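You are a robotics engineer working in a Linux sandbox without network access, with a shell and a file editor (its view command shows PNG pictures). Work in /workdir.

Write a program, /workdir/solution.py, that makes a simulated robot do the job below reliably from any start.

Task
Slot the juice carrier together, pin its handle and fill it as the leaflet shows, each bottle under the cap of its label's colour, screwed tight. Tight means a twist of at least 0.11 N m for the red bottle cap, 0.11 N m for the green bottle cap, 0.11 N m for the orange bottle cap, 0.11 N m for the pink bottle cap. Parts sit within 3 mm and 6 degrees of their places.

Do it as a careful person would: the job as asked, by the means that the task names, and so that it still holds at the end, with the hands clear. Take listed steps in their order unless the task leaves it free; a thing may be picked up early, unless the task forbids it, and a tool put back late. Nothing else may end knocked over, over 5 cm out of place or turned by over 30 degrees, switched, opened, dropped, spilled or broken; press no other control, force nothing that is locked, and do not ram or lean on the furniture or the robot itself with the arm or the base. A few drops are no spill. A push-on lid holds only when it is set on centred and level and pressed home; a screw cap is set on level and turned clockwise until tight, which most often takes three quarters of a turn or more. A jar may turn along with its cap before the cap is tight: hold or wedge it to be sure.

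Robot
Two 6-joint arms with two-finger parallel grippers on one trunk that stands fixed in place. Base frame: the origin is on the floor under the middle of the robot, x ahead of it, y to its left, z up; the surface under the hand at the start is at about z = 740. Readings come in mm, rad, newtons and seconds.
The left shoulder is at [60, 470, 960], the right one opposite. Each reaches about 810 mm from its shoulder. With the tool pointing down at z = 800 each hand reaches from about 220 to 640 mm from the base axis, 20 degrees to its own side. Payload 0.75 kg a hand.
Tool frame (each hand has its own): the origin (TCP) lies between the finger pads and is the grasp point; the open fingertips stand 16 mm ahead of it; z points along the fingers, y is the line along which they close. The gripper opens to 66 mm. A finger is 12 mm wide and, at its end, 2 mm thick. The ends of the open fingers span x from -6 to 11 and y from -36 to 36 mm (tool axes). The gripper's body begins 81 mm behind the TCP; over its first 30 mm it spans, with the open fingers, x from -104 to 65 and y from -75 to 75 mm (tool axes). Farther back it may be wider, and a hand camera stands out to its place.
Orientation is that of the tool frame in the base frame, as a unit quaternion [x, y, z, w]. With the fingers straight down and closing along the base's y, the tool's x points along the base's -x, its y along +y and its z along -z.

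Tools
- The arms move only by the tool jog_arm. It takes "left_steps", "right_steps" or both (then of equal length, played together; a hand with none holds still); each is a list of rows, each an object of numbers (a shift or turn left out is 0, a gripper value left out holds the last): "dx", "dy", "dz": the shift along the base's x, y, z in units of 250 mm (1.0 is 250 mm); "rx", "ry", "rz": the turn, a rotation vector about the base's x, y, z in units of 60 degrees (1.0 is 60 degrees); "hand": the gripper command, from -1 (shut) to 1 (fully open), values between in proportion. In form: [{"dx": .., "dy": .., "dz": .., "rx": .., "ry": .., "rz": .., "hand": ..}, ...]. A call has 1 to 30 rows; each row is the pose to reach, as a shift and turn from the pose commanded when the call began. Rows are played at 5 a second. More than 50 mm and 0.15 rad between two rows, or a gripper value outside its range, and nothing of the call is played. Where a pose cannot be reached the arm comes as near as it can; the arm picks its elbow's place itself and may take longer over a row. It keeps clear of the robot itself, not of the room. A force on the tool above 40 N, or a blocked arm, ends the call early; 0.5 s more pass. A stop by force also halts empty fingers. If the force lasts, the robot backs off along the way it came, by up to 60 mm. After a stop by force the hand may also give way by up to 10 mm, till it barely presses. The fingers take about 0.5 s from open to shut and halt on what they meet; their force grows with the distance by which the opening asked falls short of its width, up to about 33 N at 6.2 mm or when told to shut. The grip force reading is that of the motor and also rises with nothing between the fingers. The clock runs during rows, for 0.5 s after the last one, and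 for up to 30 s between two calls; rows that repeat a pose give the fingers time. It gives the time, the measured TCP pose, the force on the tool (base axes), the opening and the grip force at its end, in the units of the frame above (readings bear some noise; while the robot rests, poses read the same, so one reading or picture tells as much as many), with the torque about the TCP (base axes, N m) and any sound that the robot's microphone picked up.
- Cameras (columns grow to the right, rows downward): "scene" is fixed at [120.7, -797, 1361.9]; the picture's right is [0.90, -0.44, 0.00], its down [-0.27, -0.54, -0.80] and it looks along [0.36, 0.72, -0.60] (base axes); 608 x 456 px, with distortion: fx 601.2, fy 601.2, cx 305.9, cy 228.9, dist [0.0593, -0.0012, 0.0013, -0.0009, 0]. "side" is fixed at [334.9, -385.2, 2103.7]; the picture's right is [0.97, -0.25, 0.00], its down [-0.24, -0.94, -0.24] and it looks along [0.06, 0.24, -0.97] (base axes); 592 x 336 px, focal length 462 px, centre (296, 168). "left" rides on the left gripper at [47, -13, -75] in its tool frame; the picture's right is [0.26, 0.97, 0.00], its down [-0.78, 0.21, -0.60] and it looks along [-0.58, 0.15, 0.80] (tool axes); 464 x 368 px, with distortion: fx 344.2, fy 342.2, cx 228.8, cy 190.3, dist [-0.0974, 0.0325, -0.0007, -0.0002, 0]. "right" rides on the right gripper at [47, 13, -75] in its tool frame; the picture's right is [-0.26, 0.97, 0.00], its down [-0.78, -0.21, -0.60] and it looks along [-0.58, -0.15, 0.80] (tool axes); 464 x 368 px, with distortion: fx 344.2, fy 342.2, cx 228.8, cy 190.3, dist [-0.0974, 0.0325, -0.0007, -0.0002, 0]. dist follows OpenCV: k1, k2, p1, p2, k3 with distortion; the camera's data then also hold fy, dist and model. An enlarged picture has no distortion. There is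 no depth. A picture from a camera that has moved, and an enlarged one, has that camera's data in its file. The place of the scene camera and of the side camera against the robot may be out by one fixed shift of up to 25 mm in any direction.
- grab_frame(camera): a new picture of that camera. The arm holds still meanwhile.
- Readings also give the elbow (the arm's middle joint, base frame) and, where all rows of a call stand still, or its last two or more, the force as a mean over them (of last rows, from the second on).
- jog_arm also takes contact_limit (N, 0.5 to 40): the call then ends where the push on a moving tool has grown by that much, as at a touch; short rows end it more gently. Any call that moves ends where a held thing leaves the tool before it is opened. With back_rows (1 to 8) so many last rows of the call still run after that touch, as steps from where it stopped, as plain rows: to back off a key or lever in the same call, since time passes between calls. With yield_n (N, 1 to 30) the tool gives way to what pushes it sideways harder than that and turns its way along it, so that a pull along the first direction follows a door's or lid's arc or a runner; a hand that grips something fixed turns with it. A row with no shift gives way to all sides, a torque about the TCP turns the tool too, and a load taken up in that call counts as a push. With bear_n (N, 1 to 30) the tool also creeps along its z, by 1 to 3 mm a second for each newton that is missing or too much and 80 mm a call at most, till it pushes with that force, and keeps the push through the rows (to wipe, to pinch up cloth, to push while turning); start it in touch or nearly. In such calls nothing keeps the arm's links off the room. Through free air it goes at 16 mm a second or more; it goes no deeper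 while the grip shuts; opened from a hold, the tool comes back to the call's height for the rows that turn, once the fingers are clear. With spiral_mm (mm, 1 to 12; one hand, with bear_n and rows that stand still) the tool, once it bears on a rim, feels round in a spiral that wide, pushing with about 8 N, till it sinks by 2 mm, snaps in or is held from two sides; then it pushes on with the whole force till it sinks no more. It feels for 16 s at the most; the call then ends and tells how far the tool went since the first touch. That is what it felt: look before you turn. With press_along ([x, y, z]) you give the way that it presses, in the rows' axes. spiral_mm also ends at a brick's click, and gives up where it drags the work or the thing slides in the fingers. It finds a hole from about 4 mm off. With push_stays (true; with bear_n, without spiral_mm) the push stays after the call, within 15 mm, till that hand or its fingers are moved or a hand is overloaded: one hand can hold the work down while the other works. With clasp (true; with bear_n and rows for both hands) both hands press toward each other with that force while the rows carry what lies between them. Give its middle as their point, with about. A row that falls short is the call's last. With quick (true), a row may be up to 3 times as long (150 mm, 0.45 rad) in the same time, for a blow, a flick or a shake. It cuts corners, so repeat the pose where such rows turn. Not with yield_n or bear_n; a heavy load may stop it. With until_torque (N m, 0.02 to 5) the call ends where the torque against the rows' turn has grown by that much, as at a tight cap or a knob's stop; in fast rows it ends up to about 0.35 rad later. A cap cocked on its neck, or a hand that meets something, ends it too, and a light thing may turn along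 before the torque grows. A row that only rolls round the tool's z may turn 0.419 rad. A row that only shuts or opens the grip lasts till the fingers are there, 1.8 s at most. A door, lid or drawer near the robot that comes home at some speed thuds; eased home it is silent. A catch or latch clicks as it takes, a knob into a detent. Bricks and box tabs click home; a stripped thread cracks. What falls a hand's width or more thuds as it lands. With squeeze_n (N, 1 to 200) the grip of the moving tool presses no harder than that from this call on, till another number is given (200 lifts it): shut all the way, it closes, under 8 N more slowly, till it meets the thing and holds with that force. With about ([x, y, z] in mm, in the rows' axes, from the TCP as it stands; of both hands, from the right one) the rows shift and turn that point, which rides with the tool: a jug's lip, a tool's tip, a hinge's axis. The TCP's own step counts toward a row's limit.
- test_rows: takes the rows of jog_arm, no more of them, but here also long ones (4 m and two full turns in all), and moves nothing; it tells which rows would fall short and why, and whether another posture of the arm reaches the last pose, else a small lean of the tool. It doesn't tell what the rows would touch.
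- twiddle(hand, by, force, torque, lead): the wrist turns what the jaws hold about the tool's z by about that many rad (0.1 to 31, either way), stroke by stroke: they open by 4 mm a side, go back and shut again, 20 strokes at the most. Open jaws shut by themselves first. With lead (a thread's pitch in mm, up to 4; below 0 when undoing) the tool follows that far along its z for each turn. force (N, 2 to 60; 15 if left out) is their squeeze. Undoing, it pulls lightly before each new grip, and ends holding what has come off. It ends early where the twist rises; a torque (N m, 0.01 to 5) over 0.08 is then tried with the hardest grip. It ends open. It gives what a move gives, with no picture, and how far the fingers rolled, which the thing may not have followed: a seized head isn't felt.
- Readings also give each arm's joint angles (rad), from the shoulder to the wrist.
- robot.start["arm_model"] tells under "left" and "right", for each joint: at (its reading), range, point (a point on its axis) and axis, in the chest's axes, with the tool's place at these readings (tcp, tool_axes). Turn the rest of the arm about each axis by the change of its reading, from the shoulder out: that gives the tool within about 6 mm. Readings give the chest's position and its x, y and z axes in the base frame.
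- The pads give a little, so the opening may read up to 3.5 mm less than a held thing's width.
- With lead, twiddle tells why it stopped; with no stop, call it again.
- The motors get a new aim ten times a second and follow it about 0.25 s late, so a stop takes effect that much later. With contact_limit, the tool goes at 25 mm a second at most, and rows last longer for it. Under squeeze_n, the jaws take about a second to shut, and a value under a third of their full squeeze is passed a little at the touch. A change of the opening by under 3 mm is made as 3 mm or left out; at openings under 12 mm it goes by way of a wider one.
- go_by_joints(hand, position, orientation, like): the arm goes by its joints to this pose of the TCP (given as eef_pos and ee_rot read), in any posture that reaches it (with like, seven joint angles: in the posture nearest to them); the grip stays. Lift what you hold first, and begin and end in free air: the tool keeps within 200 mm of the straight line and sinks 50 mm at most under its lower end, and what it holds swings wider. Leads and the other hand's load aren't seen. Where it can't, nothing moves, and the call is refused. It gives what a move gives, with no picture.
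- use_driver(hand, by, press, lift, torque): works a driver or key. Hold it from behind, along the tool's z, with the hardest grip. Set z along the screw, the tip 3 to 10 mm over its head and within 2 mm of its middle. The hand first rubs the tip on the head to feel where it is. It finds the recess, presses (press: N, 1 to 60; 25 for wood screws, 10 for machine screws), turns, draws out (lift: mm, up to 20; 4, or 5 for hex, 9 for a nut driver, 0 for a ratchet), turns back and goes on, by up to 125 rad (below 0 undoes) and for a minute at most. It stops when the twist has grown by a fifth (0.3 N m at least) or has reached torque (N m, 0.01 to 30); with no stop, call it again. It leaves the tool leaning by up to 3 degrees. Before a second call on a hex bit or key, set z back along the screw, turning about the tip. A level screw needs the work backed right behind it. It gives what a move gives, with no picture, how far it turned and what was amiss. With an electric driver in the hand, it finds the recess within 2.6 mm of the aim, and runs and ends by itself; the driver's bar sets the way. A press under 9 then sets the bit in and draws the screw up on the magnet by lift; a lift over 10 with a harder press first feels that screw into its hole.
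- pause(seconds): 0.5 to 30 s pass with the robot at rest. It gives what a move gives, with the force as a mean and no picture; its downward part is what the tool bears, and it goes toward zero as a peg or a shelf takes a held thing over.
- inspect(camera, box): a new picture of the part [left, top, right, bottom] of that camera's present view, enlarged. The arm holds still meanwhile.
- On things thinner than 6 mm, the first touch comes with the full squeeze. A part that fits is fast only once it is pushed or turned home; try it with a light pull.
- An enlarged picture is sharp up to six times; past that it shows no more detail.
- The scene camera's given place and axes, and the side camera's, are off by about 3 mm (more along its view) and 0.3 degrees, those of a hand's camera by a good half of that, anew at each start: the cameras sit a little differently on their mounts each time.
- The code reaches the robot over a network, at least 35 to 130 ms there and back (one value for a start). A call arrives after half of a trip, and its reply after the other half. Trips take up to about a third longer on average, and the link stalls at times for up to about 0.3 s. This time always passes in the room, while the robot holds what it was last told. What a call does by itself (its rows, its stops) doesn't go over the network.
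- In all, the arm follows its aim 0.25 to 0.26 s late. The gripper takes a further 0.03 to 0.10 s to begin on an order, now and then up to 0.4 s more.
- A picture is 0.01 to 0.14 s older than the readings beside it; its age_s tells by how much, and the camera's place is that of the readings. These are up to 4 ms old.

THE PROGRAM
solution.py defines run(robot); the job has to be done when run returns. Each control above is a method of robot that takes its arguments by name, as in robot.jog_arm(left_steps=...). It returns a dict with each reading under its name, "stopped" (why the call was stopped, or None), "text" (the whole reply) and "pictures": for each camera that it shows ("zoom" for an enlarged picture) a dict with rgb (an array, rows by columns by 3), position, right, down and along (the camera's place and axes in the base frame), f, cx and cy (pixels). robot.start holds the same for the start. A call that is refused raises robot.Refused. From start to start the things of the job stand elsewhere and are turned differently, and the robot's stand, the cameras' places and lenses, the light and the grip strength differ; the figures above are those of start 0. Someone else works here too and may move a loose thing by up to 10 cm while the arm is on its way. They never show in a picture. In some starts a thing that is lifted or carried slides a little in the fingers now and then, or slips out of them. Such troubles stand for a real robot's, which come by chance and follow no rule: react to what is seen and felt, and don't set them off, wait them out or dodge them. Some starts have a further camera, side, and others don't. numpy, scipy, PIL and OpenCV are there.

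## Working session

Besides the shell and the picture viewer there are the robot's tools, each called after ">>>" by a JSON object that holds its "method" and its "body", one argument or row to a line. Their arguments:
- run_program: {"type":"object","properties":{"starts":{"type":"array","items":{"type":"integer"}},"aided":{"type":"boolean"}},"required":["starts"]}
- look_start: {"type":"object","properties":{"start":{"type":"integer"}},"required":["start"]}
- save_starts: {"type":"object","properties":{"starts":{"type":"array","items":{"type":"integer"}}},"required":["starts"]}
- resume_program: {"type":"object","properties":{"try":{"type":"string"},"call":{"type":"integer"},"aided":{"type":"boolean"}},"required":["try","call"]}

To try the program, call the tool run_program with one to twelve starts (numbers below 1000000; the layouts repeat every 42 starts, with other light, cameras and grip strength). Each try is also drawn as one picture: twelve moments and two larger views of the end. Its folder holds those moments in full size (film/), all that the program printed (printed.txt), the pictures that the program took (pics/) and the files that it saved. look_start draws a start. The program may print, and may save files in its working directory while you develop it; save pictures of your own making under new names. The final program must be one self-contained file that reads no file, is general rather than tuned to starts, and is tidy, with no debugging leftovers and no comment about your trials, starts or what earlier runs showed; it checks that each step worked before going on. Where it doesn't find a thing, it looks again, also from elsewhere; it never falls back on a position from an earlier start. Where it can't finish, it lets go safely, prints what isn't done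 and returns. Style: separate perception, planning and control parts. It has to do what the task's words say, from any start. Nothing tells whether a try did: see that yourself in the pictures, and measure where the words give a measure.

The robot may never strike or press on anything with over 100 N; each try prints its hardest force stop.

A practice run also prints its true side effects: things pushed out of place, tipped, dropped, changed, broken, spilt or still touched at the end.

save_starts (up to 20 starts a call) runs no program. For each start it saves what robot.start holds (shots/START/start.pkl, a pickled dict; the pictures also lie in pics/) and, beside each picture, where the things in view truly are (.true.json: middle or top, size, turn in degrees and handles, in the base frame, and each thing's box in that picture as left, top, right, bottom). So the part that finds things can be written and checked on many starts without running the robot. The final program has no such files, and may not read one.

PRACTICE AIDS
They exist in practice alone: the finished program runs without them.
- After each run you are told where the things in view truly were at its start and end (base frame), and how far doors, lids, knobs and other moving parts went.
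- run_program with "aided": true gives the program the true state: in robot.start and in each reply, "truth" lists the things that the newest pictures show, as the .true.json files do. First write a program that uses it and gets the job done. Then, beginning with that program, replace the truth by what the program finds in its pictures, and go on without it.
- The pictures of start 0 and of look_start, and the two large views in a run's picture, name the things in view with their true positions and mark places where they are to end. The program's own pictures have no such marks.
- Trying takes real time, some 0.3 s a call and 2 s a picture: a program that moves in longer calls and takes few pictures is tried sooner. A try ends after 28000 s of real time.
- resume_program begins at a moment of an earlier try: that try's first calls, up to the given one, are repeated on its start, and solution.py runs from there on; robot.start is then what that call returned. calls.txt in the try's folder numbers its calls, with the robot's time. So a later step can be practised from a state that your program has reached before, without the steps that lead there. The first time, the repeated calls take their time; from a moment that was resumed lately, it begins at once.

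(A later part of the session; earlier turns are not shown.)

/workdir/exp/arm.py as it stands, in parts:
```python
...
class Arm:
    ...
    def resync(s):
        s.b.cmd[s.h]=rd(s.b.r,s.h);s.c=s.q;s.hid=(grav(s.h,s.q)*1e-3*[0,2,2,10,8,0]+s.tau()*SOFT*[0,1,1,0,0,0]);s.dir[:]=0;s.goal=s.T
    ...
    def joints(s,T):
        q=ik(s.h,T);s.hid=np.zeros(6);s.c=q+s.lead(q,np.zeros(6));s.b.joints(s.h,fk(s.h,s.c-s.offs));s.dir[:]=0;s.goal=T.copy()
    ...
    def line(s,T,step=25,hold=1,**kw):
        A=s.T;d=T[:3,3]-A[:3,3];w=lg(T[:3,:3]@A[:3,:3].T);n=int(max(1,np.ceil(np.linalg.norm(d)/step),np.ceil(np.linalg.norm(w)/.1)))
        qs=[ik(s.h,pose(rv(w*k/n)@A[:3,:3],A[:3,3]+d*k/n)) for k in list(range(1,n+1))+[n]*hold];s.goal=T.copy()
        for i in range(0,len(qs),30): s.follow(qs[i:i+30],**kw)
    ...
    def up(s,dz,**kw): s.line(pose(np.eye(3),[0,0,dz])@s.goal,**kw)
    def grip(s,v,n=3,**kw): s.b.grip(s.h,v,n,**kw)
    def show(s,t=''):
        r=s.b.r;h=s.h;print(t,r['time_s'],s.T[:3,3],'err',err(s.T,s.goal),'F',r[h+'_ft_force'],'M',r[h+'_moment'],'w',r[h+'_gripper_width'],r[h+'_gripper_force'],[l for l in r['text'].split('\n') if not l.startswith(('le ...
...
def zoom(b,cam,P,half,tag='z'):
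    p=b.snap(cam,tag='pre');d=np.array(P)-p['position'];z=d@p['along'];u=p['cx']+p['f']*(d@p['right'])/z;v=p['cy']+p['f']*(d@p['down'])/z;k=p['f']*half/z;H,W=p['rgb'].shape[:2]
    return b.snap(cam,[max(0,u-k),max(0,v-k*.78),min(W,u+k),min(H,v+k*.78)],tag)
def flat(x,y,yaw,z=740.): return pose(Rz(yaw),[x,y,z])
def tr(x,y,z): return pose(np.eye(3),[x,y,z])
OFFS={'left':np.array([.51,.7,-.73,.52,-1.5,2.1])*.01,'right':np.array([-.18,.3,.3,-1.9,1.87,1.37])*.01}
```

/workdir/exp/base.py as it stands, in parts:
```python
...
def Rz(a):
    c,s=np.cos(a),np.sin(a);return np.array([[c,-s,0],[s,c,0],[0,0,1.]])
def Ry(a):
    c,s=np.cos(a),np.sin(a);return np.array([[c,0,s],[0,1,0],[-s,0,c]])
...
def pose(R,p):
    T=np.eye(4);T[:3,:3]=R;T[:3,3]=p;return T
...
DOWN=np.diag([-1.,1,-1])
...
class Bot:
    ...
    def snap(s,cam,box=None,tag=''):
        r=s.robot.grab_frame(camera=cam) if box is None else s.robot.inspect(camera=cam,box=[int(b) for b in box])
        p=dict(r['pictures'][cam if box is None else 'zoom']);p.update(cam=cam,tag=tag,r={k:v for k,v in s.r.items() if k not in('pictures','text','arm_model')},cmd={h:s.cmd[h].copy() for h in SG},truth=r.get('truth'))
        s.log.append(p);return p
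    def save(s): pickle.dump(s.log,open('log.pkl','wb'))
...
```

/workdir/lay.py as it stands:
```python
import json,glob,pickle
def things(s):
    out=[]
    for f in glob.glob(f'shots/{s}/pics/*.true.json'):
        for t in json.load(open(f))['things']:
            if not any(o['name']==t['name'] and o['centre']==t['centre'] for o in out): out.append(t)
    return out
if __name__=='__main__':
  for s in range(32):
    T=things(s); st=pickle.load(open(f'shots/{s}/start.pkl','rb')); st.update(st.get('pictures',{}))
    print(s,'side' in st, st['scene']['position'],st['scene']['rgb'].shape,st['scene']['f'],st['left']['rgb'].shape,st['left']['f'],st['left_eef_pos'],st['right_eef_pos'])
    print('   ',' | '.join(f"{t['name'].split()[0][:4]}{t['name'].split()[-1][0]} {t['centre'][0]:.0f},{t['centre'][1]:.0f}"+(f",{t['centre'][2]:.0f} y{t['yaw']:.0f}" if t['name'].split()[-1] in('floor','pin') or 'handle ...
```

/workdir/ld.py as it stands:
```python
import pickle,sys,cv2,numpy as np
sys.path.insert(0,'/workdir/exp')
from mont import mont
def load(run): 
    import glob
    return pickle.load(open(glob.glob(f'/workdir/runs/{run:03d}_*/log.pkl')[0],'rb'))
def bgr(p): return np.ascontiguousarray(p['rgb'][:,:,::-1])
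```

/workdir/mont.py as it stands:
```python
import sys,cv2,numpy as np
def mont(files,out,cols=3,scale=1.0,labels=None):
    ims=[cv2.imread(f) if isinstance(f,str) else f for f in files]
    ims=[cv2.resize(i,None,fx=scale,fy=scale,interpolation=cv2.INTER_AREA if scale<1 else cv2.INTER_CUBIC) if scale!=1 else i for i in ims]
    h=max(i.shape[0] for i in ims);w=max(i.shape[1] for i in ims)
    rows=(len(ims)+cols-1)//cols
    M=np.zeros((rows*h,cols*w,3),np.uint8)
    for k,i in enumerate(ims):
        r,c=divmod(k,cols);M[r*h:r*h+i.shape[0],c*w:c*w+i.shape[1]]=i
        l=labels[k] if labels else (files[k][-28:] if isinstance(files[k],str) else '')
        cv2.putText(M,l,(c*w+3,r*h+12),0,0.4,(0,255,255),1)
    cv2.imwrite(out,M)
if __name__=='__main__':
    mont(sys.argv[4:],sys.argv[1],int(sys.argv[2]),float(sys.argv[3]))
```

View /workdir/start0/pics/000_scene.png

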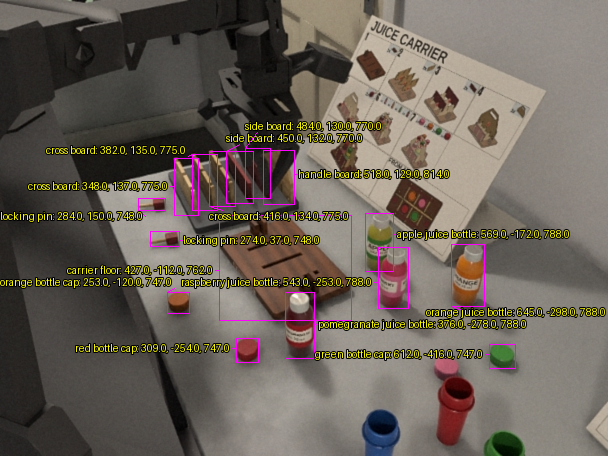

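```bash
cd /workdir && cat t2.py t3.py t4.py exp/e3.py; python3 lay.py
```

```text
from ld import *
from vis import *
def floor_model(g):
    m=Part();L,Wd,Hh=g['L'],g['W'],14
    for s in(-1,1):
        m.edge([-L+8,s*Wd,Hh],[L-8,s*Wd,Hh],Z,s*Y);m.edge([s*L,-Wd+8,Hh],[s*L,Wd-8,Hh],Z,s*X)
        m.edge([-L+8,s*Wd,g['z0']],[L-8,s*Wd,g['z0']],s*Y,s*Y,w=.3);m.edge([s*L,-Wd+8,g['z0']],[s*L,Wd-8,g['z0']],s*X,s*X,w=.3)
    for c in(-g['p'],0,g['p']):
        for s in(-1,1):
            a,b,ch=g['sw'],g['sl'],g['ch'];n=-s*X*.7+Z*.7
            m.edge([c+s*g['so'],-33,Hh],[c+s*g['so'],33,Hh],Z,Z,w=.3)
            m.edge([c+s*a,-33,Hh-ch],[c+s*a,33,Hh-ch],n,n);n=-s*Y*.7+Z*.7
            m.edge([c-2.5,s*b,Hh-ch],[c+2.5,s*b,Hh-ch],n,n,step=1.5)
    for s in(-1,1):
        for t in(-1,1):
            x=sorted([s*g['x0'],s*g['x1']]);y=sorted([t*g['y0'],t*g['y1']]);m.solids.append(box(*x,*y,0,g['ph']-1))
            for xx,sx in zip(x,(-1,1)):
                for yy,sy in zip(y,(-1,1)): m.edge([xx,yy,Hh],[xx,yy,40],sx*X,sy*Y)
            m.edge([s*75,t*g['y1'],g['ph']],[s*93,t*g['y1'],g['ph']],Z,t*Y)
            m.edge([s*75,t*g['y1'],Hh],[s*93,t*g['y1'],Hh],t*Y,t*Y)
            for zz in(g['h0'],g['h1']): m.edge([s*81,t*g['y1'],zz],[s*87,t*g['y1'],zz],t*Y,t*Y,step=1)
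            for xx in(g['hx0'],g['hx1']): m.edge([s*xx,t*g['y1'],26],[s*xx,t*g['y1'],32],t*Y,t*Y,step=1)
    return m.done()
L=load(5);g=dict(L=102,W=68,z0=0,p=52,sw=3.1,so=4.2,sl=35.1,ch=1,x0=73,x1=95,y0=3.6,y1=11,ph=44,h0=26,h1=32,hx0=81,hx1=87)
masks={h:cv2.dilate((np.percentile([p['rgb'].max(2) for p in L if p['cam']==h and not p['tag']],90,axis=0)<75).astype(np.uint8),np.ones((9,9))) for h in SG}
D=[[k,View(L[k]),None if L[k]['tag'] else masks[L[k]['cam']],T@pose(np.eye(3),[0,0,-2]),None] for k,T,f in pickle.load(open('t1.pkl','rb'))]
keys=list(g)
for it in range(12):
    m=floor_model(g);H=np.eye(len(keys))*.1;B=np.zeros(len(keys));dm=[]
    for key in keys:
        mm=floor_model(dict(g,**{key:g[key]+1e-4}));dm.append((mm.P-m.P)/1e-4 if len(mm.P)==len(m.P) else -(floor_model(dict(g,**{key:g[key]-1e-4})).P-m.P)/1e-4)
    for d in D:
        k,v,mask,T,o=d;T,o=fit1(v,m,T,(4,3) if it<4 else (2,1.5),mask);d[3:]=T,o
        if not L[k]['tag']: continue
        A=np.c_[tuple((o['J'][:,:3]*(x[o['i']]@T[:3,:3].T)).sum(1) for x in dm)];W=o['W'][:,None];A=A-o['J']@np.linalg.solve(o['H'],o['J'].T@(W*A));H+=A.T@(W*A);B+=A.T@(W[:,0]*o['r'])
    H[0,0]+=1e7;x=np.linalg.solve(H,B)
    for key,dx in zip(keys,x): g[key]+=dx*1.4
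    if it%4==3: print({k:round(float(v),2) for k,v in g.items()},np.mean([d[4]['frac'] for d in D]),np.mean([d[4]['rms'] for d in D]))
mont([draw(d[1],m,d[3]) for d in D if d[0] in(54,62)],'v/a.png',2,1)
pickle.dump([(d[0],d[3],d[4]['frac']) for d in D],open('t2.pkl','wb'))
from ld import *
from vis import *
from scipy.optimize import least_squares
np.set_printoptions(precision=2,suppress=True,linewidth=200)
L=load(5);D={k:T for k,T,f in pickle.load(open('t2.pkl','rb'))}
def frames(h,q):
    s=SG[h];A=Rz(s*q[0]);S=np.array([60,-470*s,960.]);E=S+A@Ry(q[1])@[59.55,0,300];F=A@Ry(q[1]+q[2]);W=E+F@[0,0,300.];G=F@Rz(s*q[3]);R=G@Ry(q[4])@Rz(s*q[5])
    return [S,S,E,W,W,W],[s*Z,A[:,1],A[:,1],s*F[:,2],G[:,1],s*R[:,2]],R
def grav(h,q):
    P,A,R=frames(h,q);ms=[(1,.79,P[1]+(P[2]-P[1])*.7),(2,.32,P[2]+(P[3]-P[2])*.35),(3,.41,P[2]+(P[3]-P[2])*.85),(4,.115,P[3]+R[:,2]*40),(5,.7,P[3]+R[:,2]*110+R[:,0]*-10)]
    return np.array([sum(m*9.81*np.cross(c-P[j],-Z)@A[j]/1000 for k,m,c in ms if k>=j) for j in range(6)])
for h in SG:
    K=[k for k in D if L[k]['cam']==h and not L[k]['tag']];Q=np.array([ik(h,rd(L[k]['r'],h)) for k in K]);Q0=np.array([q6(L[k]['r'],h) for k in K]);QC=np.array([ik(h,L[k]['cmd'][h]) for k in K]);G=np.array([grav(h,q) for q in Q]);dq=np.diff(np.r_[QC[:1],QC],axis=0)
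    print(h,'Q-Q0',(Q-Q0).std(0)*1e3)
    def res(x,mode):
        out=[]
        for k,q,g,qc in zip(K,Q,G,QC):
            e=x[:6]*.01
            if mode>0: e=e+x[18:24]*g*.01
            if mode>1: e=e+x[24:30]*np.tanh(g/.05)*.01
            if mode>2: e=e+x[30:36]*(q-Q.mean(0))*.01
            if mode>3: e=e+x[36:42]*(qc-q)
            T=inv(fk(h,q+e)@mount(h)@twist(x[6:12]*[1,1,1,.01,.01,.01]))@flat(370,49,np.radians(-92))@twist(x[12:18]*[1,1,1,.01,.01,.01])
            E=inv(T)@D[k];out+=[E[:3,3],lg(E[:3,:3])*200]
        return np.r_[np.concatenate(out),x[:6]*.03,x[6:9]*.2,x[9:12]*1,x[12:15]*1,x[15:17]*10,x[17]*.5,x[18:]*.03]
    for mode in range(5):
        s=least_squares(res,np.zeros(42),args=(mode,));r=s.fun[:6*len(K)].reshape(-1,6);print(mode,'rms',r.std(0));x=s.x
        print('   off',x[:6],'cam',x[6:12],'fl',x[12:18],'\n   comp',x[18:24],'back',x[24:30],'scale',x[30:36],'lag',x[36:])
    for j in range(6):
        A=np.c_[np.ones(len(K)),G[:,j],np.sign(dq[:,j])][1:];y=(Q-QC)[1:,j]*1e3;c=np.linalg.lstsq(A,y,rcond=None)[0];print('  joint',j,'track c,g,dir',c,'rms',(y-A@c).std(),'g range',G[:,j].min().round(2),G[:,j].max().round(2))
from ld import *
from vis import *
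L=load(9);ims=[]
for p in L:
    if 'B' not in p or p['cam']!='right': continue
    v=View(p);T=inv(p['C'])@p['B'];k=4.4;H=150 if p['k']==1 else 70
    a,zz=np.meshgrid(np.arange(-105,105,1/k),np.arange(8,-H,-1/k));P=np.c_[a.ravel(),a.ravel()*0-3,zz.ravel()]
    u=v.px(apply(T,P)).astype(np.float32).reshape(*a.shape,2);im=cv2.remap(bgr(p),u[...,0],u[...,1],cv2.INTER_CUBIC);im=(255*(im/255)**.55).astype(np.uint8);ov=im.copy()
    for g in range(-100,110,10): cv2.line(ov,(int((g+105)*k),0),(int((g+105)*k),999),(0,200,0),1);cv2.putText(im,str(g),(int((g+105)*k),12),0,.4,(0,0,255))
    for g in range(0,-H,-10): cv2.line(ov,(0,int((8-g)*k)),(999,int((8-g)*k)),(0,200,0),1);cv2.putText(im,str(g),(0,int((8-g)*k)),0,.4,(0,0,255))
    ims.append(cv2.addWeighted(im,.7,ov,.3,0))
mont([np.vstack([ims[0],ims[2]]),ims[1]],'v/a.png',2,1)
def run(robot):
    b=Bot(robot);L=Arm(b,'left',OFFS['left']);R=Arm(b,'right',OFFS['right'])
    R.joints(pose(Rz(1.2)@Ry(-.9)@DOWN,[280,-100,930]))
    try:
      for k,(x,y,top,s,tilt) in enumerate([(328,294.3,804,25,0),(498,302,883,0,0),(430,299,795,-45,35)]):
        B=flat(x,y,np.radians(-87),top);GB=pose(Ry(-np.radians(tilt))@DOWN,[s,0,-2]);G=B@GB
        L.joints(tr(0,0,(950 if k!=1 else 960)-G[2,3])@G);L.grip(-.5);L.show('above');b.snap('left',tag='above')
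        L.line(tr(0,0,32)@G);b.snap('left',tag='pre');L.line(G,step=10);L.show('down')
        L.grip(-1);L.show('shut');b.snap('left',tag='shut');L.up(25,step=5);L.show('lift');L.up(110);L.show('lifted');b.snap('left',tag='held');print(truth(b,['cross','handle','side'][k]))
        S=flat(350,130,np.radians(-20),900 if k!=1 else 960);L.joints(tr(0,0,50)@S@GB);L.line(S@GB);L.show('shown');b.snap('left',tag='held')
        c=S[:3,3]-[0,0,25 if k!=1 else 65]
        R.joints(pose(Rz(1.22)@Ry(-1.0)@DOWN,c+Rz(1.22)@[-170 if k!=1 else -230,-12,25]))
        for p in (zoom(b,'right',c,80 if k!=1 else 115),zoom(b,'scene',c,120)): p['B']=L.T@inv(GB);p['C']=R.T@mount('right');p['k']=k
        R.joints(pose(Rz(1.2)@Ry(-.9)@DOWN,[280,-100,930]))
        L.joints(tr(0,0,130)@G);L.line(tr(0,0,14)@G);L.settle(L.goal);L.line(tr(0,0,-1)@G,step=3);L.show('back');L.grip(-.5);L.up(100);print(truth(b,['cross','handle','side'][k]))
    finally: b.save()
0 True [ 120.7 -797.  1361.9] (456, 608, 3) 601.2 (368, 464, 3) 344.2 [278.8, 75.8, 1060.1] [359.4, -212.0, 998.3]
    crosb 348,137 | crosb 382,135 | crosb 416,134 | handb 518,129,814 y-93 | applb 569,-172 | oranb 645,-298 | pomeb 376,-278 | raspb 543,-253 | greec 612,-416 | oranc 253,-120 | redc 309,-254 | carrf 427,-112,762 y-86 | lockp 284,150,748 y75 | lockp 274,37,748 y81
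1 True [ 238.4  659.5 1527.4] (456, 608, 3) 514.3 (368, 464, 3) 344.2 [260.0, 126.6, 1085.6] [322.6, -143.0, 1047.4]
    crosb 441,222 | crosb 475,223 | crosb 509,224 | handb 611,228,814 y-88 | applb 616,-128 | oranb 439,-137 | pomeb 485,-231 | raspb 306,40 | greec 385,4 | oranc 666,-252 | redc 324,-164 | carrf 565,24,762 y175 | lockp 357,299,748 y-111 | lockp 309,201,748 y138
2 True [ 788.1  676.4 1394.2] (456, 608, 3) 549.4 (368, 464, 3) 344.2 [426.9, 338.4, 994.4] [343.9, -75.3, 992.3]
    crosb 387,330 | crosb 421,330 | crosb 455,330 | handb 557,331,814 y-90 | applb 542,-178 | oranb 418,-173 | pomeb 415,-91 | raspb 620,-186 | greec 627,126 | oranc 337,29 | redc 579,-108 | carrf 473,105,762 y-94 | lockp 595,-4,748 y136 | lockp 348,163,748 y131
3 True [ 458.5  697.7 1392.6] (456, 608, 3) 529.9 (368, 464, 3) 344.2 [260.5, 124.2, 1080.4] [343.6, -77.9, 995.2]
    crosb 414,279 | crosb 448,278 | crosb 482,278 | handb 584,277,814 y-91 | applb 672,-13 | oranb 610,-223 | pomeb 613,-139 | raspb 412,97 | greec 488,-193 | oranc 549,-140 | redc 676,-93 | carrf 541,28,762 y-83 | lockp 416,-101,748 y-43 | lockp 362,232,748 y-134
4 True [ 249.3 -549.3 1383. ] (456, 608, 3) 508.6 (368, 464, 3) 344.2 [341.3, 240.5, 1006.2] [280.1, -68.6, 1059.0]
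    crosb 379,295 | crosb 413,296 | crosb 447,297 | handb 549,301,814 y-88 | applb 321,51 | oranb 419,-109 | pomeb 492,-87 | raspb 609,-51 | greec 346,-184 | oranc 550,-87 | redc 537,-212 | carrf 536,85,762 y-171 | lockp 376,-40,748 y-22 | lockp 612,268,748 y-178
5 True [ 366.2  633.4 1453.1] (456, 608, 3) 498.5 (368, 464, 3) 344.2 [275.7, 86.3, 1079.8] [367.3, -197.6, 1011.9]
    crosb 341,178 | crosb 375,177 | crosb 409,177 | handb 511,175,814 y-91 | applb 317,-128 | oranb 597,-75 | pomeb 587,-326 | raspb 291,-378 | greec 354,-232 | oranc 258,-109 | redc 486,-221 | carrf 449,-52,762 y-91 | lockp 272,215,748 y-38 | lockp 545,-207,748 y155
6 True [ 119.3  699.4 1373.2] (456, 608, 3) 587.3 (368, 464, 3) 344.2 [276.9, 82.7, 1065.3] [378.8, -174.1, 998.2]
    crosb 315,230 | crosb 349,230 | crosb 383,230 | handb 485,229,814 y-90 | applb 267,0 | oranb 321,-222 | pomeb 553,7 | raspb 471,-217 | greec 644,-329 | oranc 337,-285 | redc 624,-267 | carrf 437,-43,762 y-87 | lockp 265,80,748 y-106 | lockp 578,190,748 y2
7 True [ 311.5 -504.6 1510. ] (456, 608, 3) 538.8 (368, 464, 3) 344.2 [379.3, 173.7, 996.5] [278.6, -74.4, 1079.2]
    crosb 397,278 | crosb 431,278 | crosb 465,278 | handb 567,278,814 y-90 | applb 487,-133 | oranb 443,-44 | pomeb 410,21 | raspb 657,-175 | greec 630,-110 | oranc 548,-159 | redc 363,-119 | carrf 566,74,762 y179 | lockp 388,128,748 y-16 | lockp 553,-271,748 y-124
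8 True [ 621.   549.9 1495.7] (456, 608, 3) 496.8 (368, 464, 3) 344.2 [332.0, 119.9, 982.3] [458.6, -269.3, 977.3]
    crosb 315,185 | crosb 349,184 | crosb 383,184 | handb 485,182,814 y-91 | applb 576,-237 | oranb 532,-348 | pomeb 676,-253 | raspb 379,-343 | greec 605,83 | oranc 546,103 | redc 314,-162 | carrf 469,-43,762 y-86 | lockp 485,-210,748 y-103 | lockp 444,-309,748 y177
9 True [ 248.8  586.5 1362.9] (456, 608, 3) 497.2 (368, 464, 3) 344.2 [277.8, 78.2, 1067.8] [311.6, -166.6, 1083.5]
    crosb 380,181 | crosb 414,182 | crosb 448,182 | handb 550,184,814 y-89 | applb 318,-55 | oranb 344,-373 | pomeb 726,-289 | raspb 545,-282 | greec 590,-353 | oranc 364,-138 | redc 305,-163 | carrf 492,-85,762 y-95 | lockp 443,-264,748 y-179 | lockp 625,37,748 y-18
10 True [ 286.5 -509.7 1472.1] (456, 608, 3) 496.5 (368, 464, 3) 344.2 [305.1, 179.7, 1065.4] [278.3, -75.6, 1058.7]
    crosb 343,343 | crosb 377,340 | crosb 411,337 | handb 512,328,814 y-95 | applb 581,84 | oranb 510,-131 | pomeb 311,-131 | raspb 306,-57 | greec 445,-92 | oranc 426,-209 | redc 558,-41 | carrf 446,94,762 y-94 | lockp 572,180,748 y176 | lockp 278,58,748 y-101
11 True [ 636.   506.4 1559.8] (456, 608, 3) 439.9 (368, 464, 3) 344.2 [351.9, 225.5, 1079.3] [326.9, -131.9, 1040.7]
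    crosb 328,294 | crosb 362,296 | crosb 396,297 | handb 498,302,814 y-87 | applb 512,98 | oranb 489,-219 | pomeb 301,-178 | raspb 396,-177 | greec 520,-148 | oranc 580,-142 | redc 447,-115 | carrf 370,49,762 y-92 | lockp 262,-114,748 y-131 | lockp 232,134,748 y-92
12 True [ 224.6 -571.1 1454.6] (456, 608, 3) 477.9 (368, 464, 3) 344.2 [321.2, 147.0, 1016.8] [268.6, -105.8, 1070.2]
    crosb 320,238 | crosb 354,237 | crosb 388,236 | handb 490,232,814 y-92 | applb 458,-180 | oranb 532,-287 | pomeb 532,-201 | raspb 552,-48 | greec 311,-85 | oranc 467,-260 | redc 400,-185 | carrf 440,5,762 y-90 | lockp 555,135,748 y151 | lockp 287,63,748 y169
13 True [ 223.5  714.7 1344.9] (456, 608, 3) 510.8 (368, 464, 3) 344.2 [323.8, 140.7, 996.3] [265.2, -114.1, 1067.2]
    crosb 378,294 | crosb 411,291 | crosb 445,287 | handb 547,276,814 y-96 | applb 560,100 | oranb 301,-1 | pomeb 642,-206 | raspb 362,-127 | greec 311,64 | oranc 315,-287 | redc 292,-71 | carrf 441,31,762 y-88 | lockp 421,-156,748 y-161 | lockp 317,140,748 y150
14 True [ 395.8 -752.2 1342.8] (456, 608, 3) 519.1 (368, 464, 3) 344.2 [337.1, 103.3, 1042.7] [371.7, -281.2, 1014.0]
    crosb 442,193 | crosb 476,193 | crosb 510,193 | handb 612,192,814 y-90 | applb 509,-273 | oranb 560,-345 | pomeb 638,-273 | raspb 444,-270 | greec 369,-323 | oranc 623,-350 | redc 386,-202 | carrf 569,-98,762 y-117 | lockp 368,126,748 y-119 | lockp 437,55,748 y-103
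15 True [ 165.8 -804.1 1870.1] (456, 608, 3) 601.2 (368, 464, 3) 344.2 [332.0, 120.4, 1038.1] [369.0, -194.5, 1003.5]
    crosb 440,226 | crosb 474,227 | crosb 508,228 | handb 610,232,814 y-88 | applb 713,-303 | oranb 644,-178 | pomeb 590,-293 | raspb 374,-383 | greec 425,-167 | oranc 377,-225 | redc 528,-172 | carrf 559,-1,762 y-86 | lockp 422,-116,748 y63 | lockp 676,107,748 y115
16 True [ 355.3  450.  1567.3] (456, 608, 3) 465.2 (368, 464, 3) 344.2 [275.1, 86.9, 1059.8] [424.8, -263.5, 1019.9]
    crosb 462,190 | crosb 496,191 | crosb 530,192 | handb 632,194,814 y-89 | applb 302,-372 | oranb 338,-132 | pomeb 614,-157 | raspb 626,-327 | greec 343,-44 | oranc 569,-249 | redc 381,-199 | carrf 486,-45,762 y80 | lockp 649,-67,748 y-134 | lockp 507,-257,748 y134
17 True [ 743.2  277.3 1591.9] (456, 608, 3) 453.3 (368, 464, 3) 344.2 [286.3, 32.2, 1050.9] [340.9, -241.5, 1050.1]
    crosb 410,92 | crosb 444,91 | crosb 478,91 | handb 580,89,814 y-91 | applb 587,-371 | oranb 369,-116 | pomeb 293,-298 | raspb 637,-152 | greec 549,-453 | oranc 606,-293 | redc 694,-435 | carrf 486,-137,762 y-93 | lockp 372,-522,748 y-174 | lockp 416,-367,748 y-102
18 True [ 409.8  764.2 1415.2] (456, 608, 3) 508.1 (368, 464, 3) 344.2 [360.4, 210.8, 1035.2] [343.1, -78.6, 1001.5]
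    crosb 367,332 | crosb 401,332 | crosb 435,332 | handb 537,333,814 y-90 | applb 342,156 | oranb 592,-97 | pomeb 446,-119 | raspb 586,-195 | greec 383,65 | oranc 388,-73 | redc 338,-17 | carrf 510,68,762 y-93 | lockp 376,-133,748 y-5 | lockp 309,-181,748 y14
19 True [  63.4  739.6 1376.1] (456, 608, 3) 601.2 (368, 464, 3) 344.2 [357.2, 215.7, 1032.7] [270.3, -101.2, 1067.5]
    crosb 264,277 | crosb 298,281 | crosb 332,285 | handb 433,298,814 y-83 | applb 566,95 | oranb 580,-43 | pomeb 462,-140 | raspb 562,-205 | greec 318,-121 | oranc 303,20 | redc 587,-314 | carrf 438,30,762 y-85 | lockp 293,-53,748 y-60 | lockp 268,-248,748 y-48
20 True [ 161.9  723.3 1365.5] (456, 608, 3) 582.4 (368, 464, 3) 344.2 [313.3, 163.5, 1074.8] [343.2, -78.9, 984.1]
    crosb 358,296 | crosb 391,294 | crosb 425,292 | handb 527,286,814 y-93 | applb 308,18 | oranb 364,-205 | pomeb 403,-136 | raspb 618,173 | greec 625,15 | oranc 590,-274 | redc 510,-208 | carrf 505,49,762 y-91 | lockp 331,113,748 y-61 | lockp 625,-51,748 y-178
21 True [ 589.7 -696.3 1432.6] (456, 608, 3) 499.6 (368, 464, 3) 344.2 [346.9, 58.9, 984.7] [344.2, -236.2, 1074.9]
    crosb 295,147 | crosb 329,145 | crosb 363,144 | handb 465,139,814 y-93 | applb 510,-127 | oranb 593,-74 | pomeb 322,-299 | raspb 594,-157 | greec 251,-221 | oranc 487,-406 | redc 262,-3 | carrf 393,-103,762 y-93 | lockp 381,-278,748 y166 | lockp 488,-267,748 y117
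22 True [ 628.5  415.5 1632.7] (456, 608, 3) 444.0 (368, 464, 3) 344.2 [337.9, 103.1, 1047.7] [379.0, -173.9, 991.3]
    crosb 316,235 | crosb 350,235 | crosb 384,235 | handb 486,236,814 y-90 | applb 440,-231 | oranb 334,-189 | pomeb 607,-349 | raspb 353,-265 | greec 284,-19 | oranc 576,-198 | redc 319,59 | carrf 527,-26,762 y-92 | lockp 279,-82,748 y-71 | lockp 383,0,748 y92
23 True [ 205.9 -577.5 1356.2] (456, 608, 3) 469.2 (368, 464, 3) 344.2 [368.7, 195.6, 1021.7] [321.0, -145.9, 1063.1]
    crosb 463,264 | crosb 497,265 | crosb 531,265 | handb 633,266,814 y-89 | applb 492,-132 | oranb 428,-156 | pomeb 574,-167 | raspb 558,-101 | greec 361,-261 | oranc 436,-271 | redc 391,157 | carrf 518,14,762 y-177 | lockp 380,-72,748 y-25 | lockp 342,107,748 y-32
24 True [ 702.9  296.9 1602. ] (456, 608, 3) 431.9 (368, 464, 3) 344.2 [349.6, 35.8, 954.0] [386.0, -255.0, 988.4]
    crosb 307,153 | crosb 340,159 | crosb 374,165 | handb 474,183,814 y-80 | applb 485,-310 | oranb 527,-413 | pomeb 332,-369 | raspb 644,-300 | greec 210,-83 | oranc 251,-300 | redc 266,-199 | carrf 419,-63,762 y-162 | lockp 230,120,748 y163 | lockp 234,-256,748 y89
25 True [ 555.6  444.7 1598.2] (456, 608, 3) 456.3 (368, 464, 3) 344.2 [265.8, 113.5, 1064.9] [308.8, -170.8, 1078.3]
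    crosb 300,242 | crosb 334,241 | crosb 368,241 | handb 470,240,814 y-91 | applb 544,-250 | oranb 575,-101 | pomeb 417,-247 | raspb 551,-324 | greec 348,-205 | oranc 483,-217 | redc 417,-148 | carrf 450,12,762 y-90 | lockp 276,-50,748 y-58 | lockp 321,30,748 y107
26 True [ 175.8  643.9 1348.6] (456, 608, 3) 531.8 (368, 464, 3) 344.2 [287.0, 27.2, 1036.5] [420.3, -305.4, 1020.5]
    crosb 406,183 | crosb 440,183 | crosb 474,183 | handb 576,184,814 y-90 | applb 622,-178 | oranb 616,-75 | pomeb 352,-409 | raspb 521,-250 | greec 603,-317 | oranc 386,-285 | redc 382,-36 | carrf 505,-64,762 y-92 | lockp 323,-289,748 y-68 | lockp 325,121,748 y78
27 True [ 444.  -590.4 1506.8] (456, 608, 3) 487.9 (368, 464, 3) 344.2 [469.7, 362.0, 1005.9] [279.8, -71.0, 1041.2]
    crosb 334,338 | crosb 368,340 | crosb 402,343 | handb 503,350,814 y-86 | applb 341,-150 | oranb 597,-263 | pomeb 283,-227 | raspb 562,-12 | greec 571,135 | oranc 259,12 | redc 424,-119 | carrf 433,80,762 y-95 | lockp 263,-49,748 y-103 | lockp 275,93,748 y-72
28 True [ 674.4 -444.7 1516.3] (456, 608, 3) 454.3 (368, 464, 3) 344.2 [317.7, 153.4, 1046.0] [332.7, -117.8, 1029.3]
    crosb 284,298 | crosb 318,296 | crosb 352,295 | handb 454,290,814 y-93 | applb 205,-118 | oranb 458,-75 | pomeb 387,-252 | raspb 642,-140 | greec 302,-188 | oranc 567,-115 | redc 353,-117 | carrf 434,49,762 y9 | lockp 234,115,748 y108 | lockp 555,178,748 y3
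29 True [ 186.4  665.1 1338.3] (456, 608, 3) 530.0 (368, 464, 3) 344.2 [376.7, 179.2, 996.4] [333.3, -114.0, 1042.7]
    crosb 322,231 | crosb 356,232 | crosb 390,234 | handb 492,238,814 y-88 | applb 297,-62 | oranb 439,-157 | pomeb 667,-178 | raspb 567,171 | greec 258,-215 | oranc 292,-294 | redc 329,-130 | carrf 440,5,762 y-90 | lockp 577,46,748 y-177 | lockp 325,32,748 y-60
30 True [ 574.9  519.6 1569.5] (456, 608, 3) 524.9 (368, 464, 3) 344.2 [328.7, 130.4, 1051.0] [371.5, -188.5, 1001.7]
    crosb 362,176 | crosb 396,180 | crosb 430,184 | handb 531,197,814 y-83 | applb 349,16 | oranb 555,-256 | pomeb 638,-99 | raspb 389,-228 | greec 316,-87 | oranc 636,-344 | redc 468,-277 | carrf 492,-55,762 y-88 | lockp 289,91,748 y7 | lockp 477,-204,748 y-76
31 True [   68.9 -1424.7  1722. ] (456, 608, 3) 601.2 (368, 464, 3) 344.2 [351.5, 11.8, 988.6] [471.5, -303.4, 979.7]
    crosb 343,142 | crosb 377,143 | crosb 411,143 | handb 513,143,814 y-90 | applb 755,-352 | oranb 363,-379 | pomeb 532,-314 | raspb 431,-359 | greec 387,-276 | oranc 618,-367 | redc 696,-322 | carrf 483,-97,762 y-93 | lockp 351,-177,748 y-25 | lockp 483,-240,748 y118
```

```bash
cd /workdir && python3 - <<'E'
from mont import mont
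mont([f'shots/{s}/pics/000_scene.png' for s in range(12)],'v/a.png',4,0.75,[str(s) for s in range(12)])
E
ls shots/0/pics; cat shots/0/pics/000_scene.true.json | head -c 1500
```

```text
000_left.json
000_left.png
000_left.true.json
000_right.json
000_right.png
000_right.true.json
000_scene.json
000_scene.png
000_scene.true.json
000_side.json
000_side.png
000_side.true.json
{"time_s": 0.0, "things": [{"name": "carrier floor", "centre": [427.0, -112.0, 762.0], "size": [204.0, 136.0, 44.0], "yaw": -86.0, "tilt": 0, "foot_top_z": [740.0, 784.0], "box": [219, 215, 351, 320]}, {"name": "cross board", "centre": [348.0, 137.0, 775.0], "size": [126.0, 6.0, 58.0], "yaw": -93.0, "tilt": 0, "foot_top_z": [745.0, 804.0], "box": [174, 158, 198, 215]}, {"name": "cross board", "centre": [382.0, 135.0, 775.0], "size": [126.0, 6.0, 58.0], "yaw": -93.0, "tilt": 0, "foot_top_z": [745.0, 804.0], "box": [192, 154, 217, 210]}, {"name": "cross board", "centre": [416.0, 134.0, 775.0], "size": [126.0, 6.0, 58.0], "yaw": -93.0, "tilt": 0, "foot_top_z": [745.0, 804.0], "box": [209, 151, 235, 206]}, {"name": "side board", "centre": [450.0, 132.0, 770.0], "size": [126.0, 6.0, 50.0], "yaw": -93.0, "tilt": 0, "foot_top_z": [745.0, 795.0], "box": [226, 151, 253, 203]}, {"name": "side board", "centre": [484.0, 130.0, 770.0], "size": [126.0, 6.0, 50.0], "yaw": -93.0, "tilt": 0, "foot_top_z": [745.0, 795.0], "box": [245, 148, 270, 198]}, {"name": "handle board", "centre": [518.0, 129.0, 814.0], "size": [192.0, 6.0, 138.0], "yaw": -93.0, "tilt": 0, "foot_top_z": [745.0, 883.0], "box": [263, 150, 294, 204]}, {"name": "locking pin", "centre": [284.0, 150.0, 748.0], "size": [16.0, 47.0, 16.0], "yaw": 75.0, "tilt": 0, "foot_top_z": [740.0, 756.0], "box": [138, 198, 165, 210]}, {"name": "locking pin", "centre":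 [274.0, 37.0, 748.0], "size": [16.0, 47.0, 16.0], "yaw": 81.0, "tilt": 0, "
```

View /workdir/v/a.png

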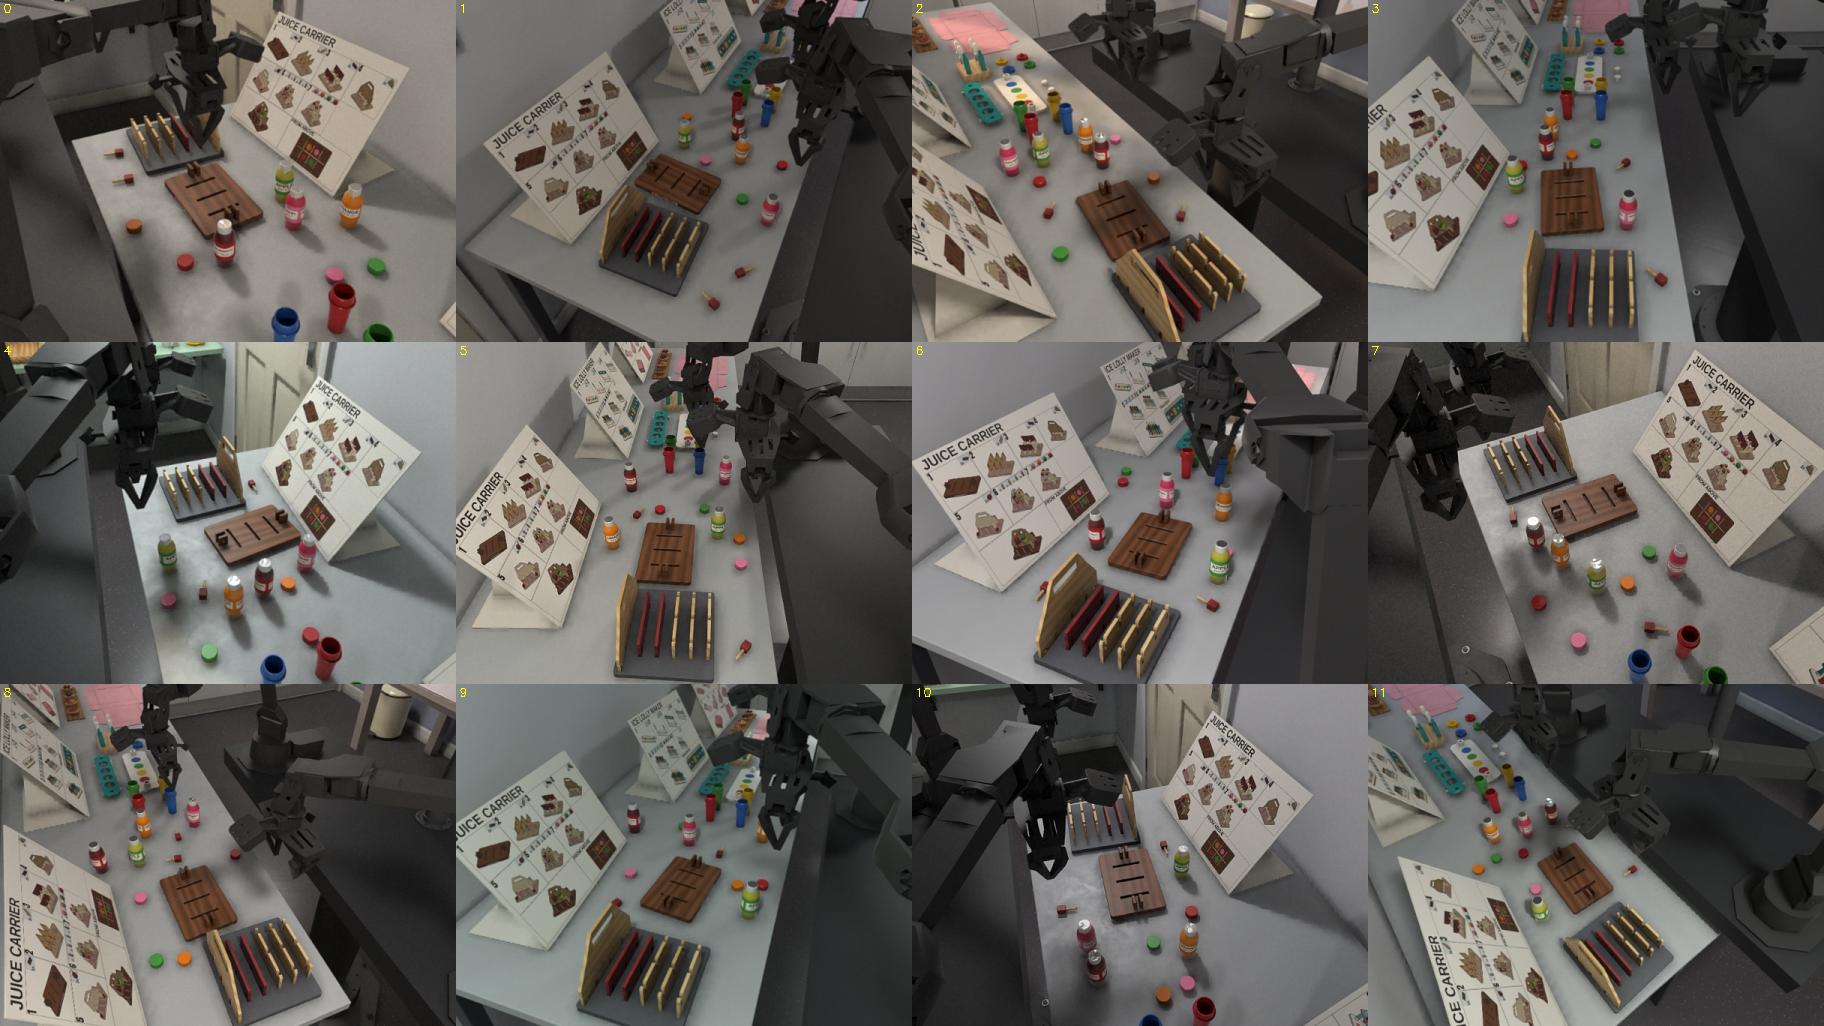

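```bash
cd /workdir && cat > exp/e5.py <<'E'
def full(b,name):
    p=b.snap('side',tag='truth');return [(t['name'][:10],t['centre'],t['yaw'],t['tilt'],t['foot_top_z'],{k:v for k,v in t.items() if k not in('name','centre','yaw','tilt','foot_top_z','box','size')}) for t in p['truth'] if any(n in t['name'] for n in name.split('|'))]
def run(robot):
    b=Bot(robot);L=Arm(b,'left',OFFS['left']);R=Arm(b,'right',OFFS['right'])
    N='pome|red bottle cap'
    try:
        print(full(b,N))
        G=flat(447,-115,.8,761)@pose(DOWN,0)
        R.joints(tr(0,0,140)@G);R.grip(.4);R.line(tr(0,0,30)@G);R.line(G,step=8);R.show('at cap');R.grip(-1);R.show('shut');R.up(130);b.snap('right',tag='held')
        G=flat(301,-178,.8,761+96)@pose(DOWN,0)
        R.line(tr(0,0,30)@G)
        L.joints(pose(Rz(-1.1)@Ry(-1.0)@DOWN,np.array([301,-178,840])+Rz(-1.1)@[-130,12,20]))
        R.line(tr(0,0,6)@G,step=5);zoom(b,'left',[301,-178,835],40)
        for k in range(9):
            R.up(-2,learn=False);R.show('down')
            if k in(3,8): zoom(b,'left',[301,-178,835],40)
        print(full(b,N))
        R.up(3,learn=False)
        for k in range(4):
            b.r=robot.twiddle(hand='right',by=1.57,lead=3,force=15);print(b.r['text'].split('\n')[0:3],b.r['text'].split('\n')[-3:]);R.resync();R.show('tw');print(full(b,N));zoom(b,'left',[301,-178,835],40)
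        for n in (5,10,15,20,28):
            R.grip(-1)
            for k in range(3):
                b.line('right',b.cmd['right']@pose(Rz(.25),0),rstep=.06,bear_n=n,hold=2);R.resync();R.show(f'press {n}')
            print(full(b,N))
            R.grip(.3);R.resync();b.line('right',b.cmd['right']@pose(Rz(-.75),0));R.resync();R.line(flat(301,-178,.8,761+84)@pose(DOWN,0));R.show('back')
        zoom(b,'left',[301,-178,835],40)
        R.up(100)
    finally: b.save()
E
cat exp/base.py exp/arm.py exp/e5.py > solution.py
```

```text
(no output)
```

>>> {"method": "run_program", "body": {
  "starts": [11],
  "aided": true
}}

```text
start 11: the program ran to its end; ended at 158 s after 87 calls; force stops 2, the hardest at 51 N; side effects: none; picture: runs/010_start11/film.png
truly, at the start (base frame, mm): carrier floor middle [370.0, 49.0, 762.0], turned -92.0 degrees; cross board middle [328.0, 294.0, 775.0], turned -87.0 degrees; cross board middle [362.0, 296.0, 775.0], turned -87.0 degrees; cross board middle [396.0, 297.0, 775.0], turned -87.0 degrees; side board middle [430.0, 299.0, 770.0], turned -87.0 degrees; side board middle [464.0, 300.0, 770.0], turned -87.0 degrees; handle board middle [498.0, 302.0, 814.0], turned -87.0 degrees; locking pin middle [262.0, -114.0, 748.0], turned -131.0 degrees; locking pin middle [232.0, 134.0, 748.0], turned -92.0 degrees; pomegranate juice bottle middle [301.0, -178.0, 788.0], turned 109.0 degrees; apple juice bottle middle [512.0, 98.0, 788.0], turned -169.0 degrees; orange juice bottle middle [489.0, -219.0, 788.0], turned -115.0 degrees; raspberry juice bottle middle [396.0, -177.0, 788.0], turned -52.0 degrees; red bottle cap middle [447.0, -115.0, 747.0], turned -19.0 degrees; green bottle cap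 middle [520.0, -148.0, 747.0], turned -144.0 degrees; orange bottle cap middle [580.0, -142.0, 747.0], turned 58.0 degrees
truly, at the end (base frame, mm): carrier floor middle [370.0, 49.0, 762.0], turned -92.0 degrees; cross board middle [328.0, 294.0, 775.0], turned -87.0 degrees; cross board middle [362.0, 296.0, 775.0], turned -87.0 degrees; cross board middle [396.0, 297.0, 775.0], turned -87.0 degrees; side board middle [430.0, 299.0, 770.0], turned -87.0 degrees; side board middle [464.0, 300.0, 770.0], turned -87.0 degrees; handle board middle [498.0, 302.0, 814.0], turned -87.0 degrees; locking pin middle [262.0, -114.0, 748.0], turned -131.0 degrees; locking pin middle [232.0, 134.0, 748.0], turned -92.0 degrees; pomegranate juice bottle middle [369.0, -121.0, 758.0], turned 125.0 degrees; apple juice bottle middle [512.0, 98.0, 788.0], turned -169.0 degrees; orange juice bottle middle [489.0, -219.0, 788.0], turned -115.0 degrees; raspberry juice bottle middle [396.0, -177.0, 788.0], turned -52.0 degrees; red bottle cap middle [406.0, -93.0, 757.0], turned -25.0 degrees; green bottle cap middle [520.0, -148.0, 747.0], turned -144.0 degrees; orange bottle cap middle [580.0, -142.0, 747.0], turned 58.0 degrees
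69.1  843.3] err [0. 0. 0. 0. 0. 0.] F [-4.0, -3.2, 16.5] M [0.03, -0.09, 0.01] w 23.1 25.1 []
press 15 122.9 [ 301.3 -167.4  843.3] err [0. 0. 0. 0. 0. 0.] F [-1.2, 0.1, 16.0] M [-0.13, -0.01, 0.02] w 23.1 24.7 []
press 15 125.0 [ 301.  -166.1  843.3] err [0. 0. 0. 0. 0. 0.] F [-3.3, -2.8, 18.2] M [-0.09, -0.3, 0.11] w 23.1 25.1 []
[('pomegranat', [317.0, -161.0, 788.0], -170.0, 2, [740.0, 836.0], {}), ('red bottle', [317.0, -163.0, 835.0], -141.0, 2, [827.0, 843.0], {})]
back 130.4 [ 299.  -181.7  844.3] err [-2.  -3.7 -0.7 -0.2  0.  -0.1] F [0.0, 0.8, -8.7] M [0.19, -0.3, 0.07] w 43.2 0.0 []
press 20 133.9 [ 305.  -175.5  815.9] err [0. 0. 0. 0. 0. 0.] F [2.2, 1.5, 5.5] M [-0.18, 0.24, -0.07] w 0.0 18.5 []
press 20 136.0 [ 305.1 -173.7  774. ] err [0. 0. 0. 0. 0. 0.] F [0.0, 0.6, 3.7] M [-0.2, 0.23, -0.04] w 0.0 17.7 []
stopped stopped in row 7 (right hand): the force on the tool passed its limit at 40 N (the readings are from after the stop); the commanded pose is now the measured one
press 20 137.9 [ 304.1 -174.3  755. ] err [0. 0. 0. 0. 0. 0.] F [-0.4, -0.3, -0.5] M [0.27, -0.18, -0.09] w 0.0 0.1 ['stopped in row 7 (right hand): the force on the tool passed its limit at 40 N (the readings are from after the stop); the commanded pose is now the measured one']
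[('pomegranat', [369.0, -121.0, 758.0], 125.0, 91, [732.0, 784.0], {}), ('red bottle', [406.0, -93.0, 757.0], -25.0, 91, [741.0, 773.0], {})]
back 143.1 [ 302.6 -175.6  845.8] err [1.6 2.4 0.8 0.3 0.  0.3] F [0.5, 0.4, -7.5] M [0.28, -0.15, -0.05] w 42.8 0.0 []
press 28 146.6 [ 306.6 -169.2  815.3] err [0. 0. 0. 0. 0. 0.] F [0.7, 0.5, 4.2] M [-0.23, 0.25, -0.06] w 0.0 17.1 []
press 28 148.7 [ 307.4 -167.6  773.2] err [0. 0. 0. 0. 0. 0.] F [0.9, -0.8, 4.4] M [-0.22, 0.26, -0.05] w 0.0 18.0 []
stopped stopped in row 7 (right hand): the force on the tool passed its limit at 51 N (the readings are from after the stop); the commanded pose is now the measured one
press 28 150.6 [ 307.9 -166.7  755.2] err [0. 0. 0. 0. 0. 0.] F [-0.1, -0.5, -1.0] M [0.25, -0.23, -0.06] w 0.0 0.0 ['stopped in row 7 (right hand): the force on the tool passed its limit at 51 N (the readings are from after the stop); the commanded pose is now the measured one']
[('pomegranat', [369.0, -121.0, 758.0], 125.0, 91, [732.0, 784.0], {}), ('red bottle', [406.0, -93.0, 757.0], -25.0, 91, [741.0, 773.0], {})]
back 155.8 [ 301.6 -179.9  844.3] err [ 0.6 -1.9 -0.7 -0.2 -0.  -0.6] F [0.6, 0.5, -7.2] M [0.32, -0.18, -0.03] w 42.5 0.0 []
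```

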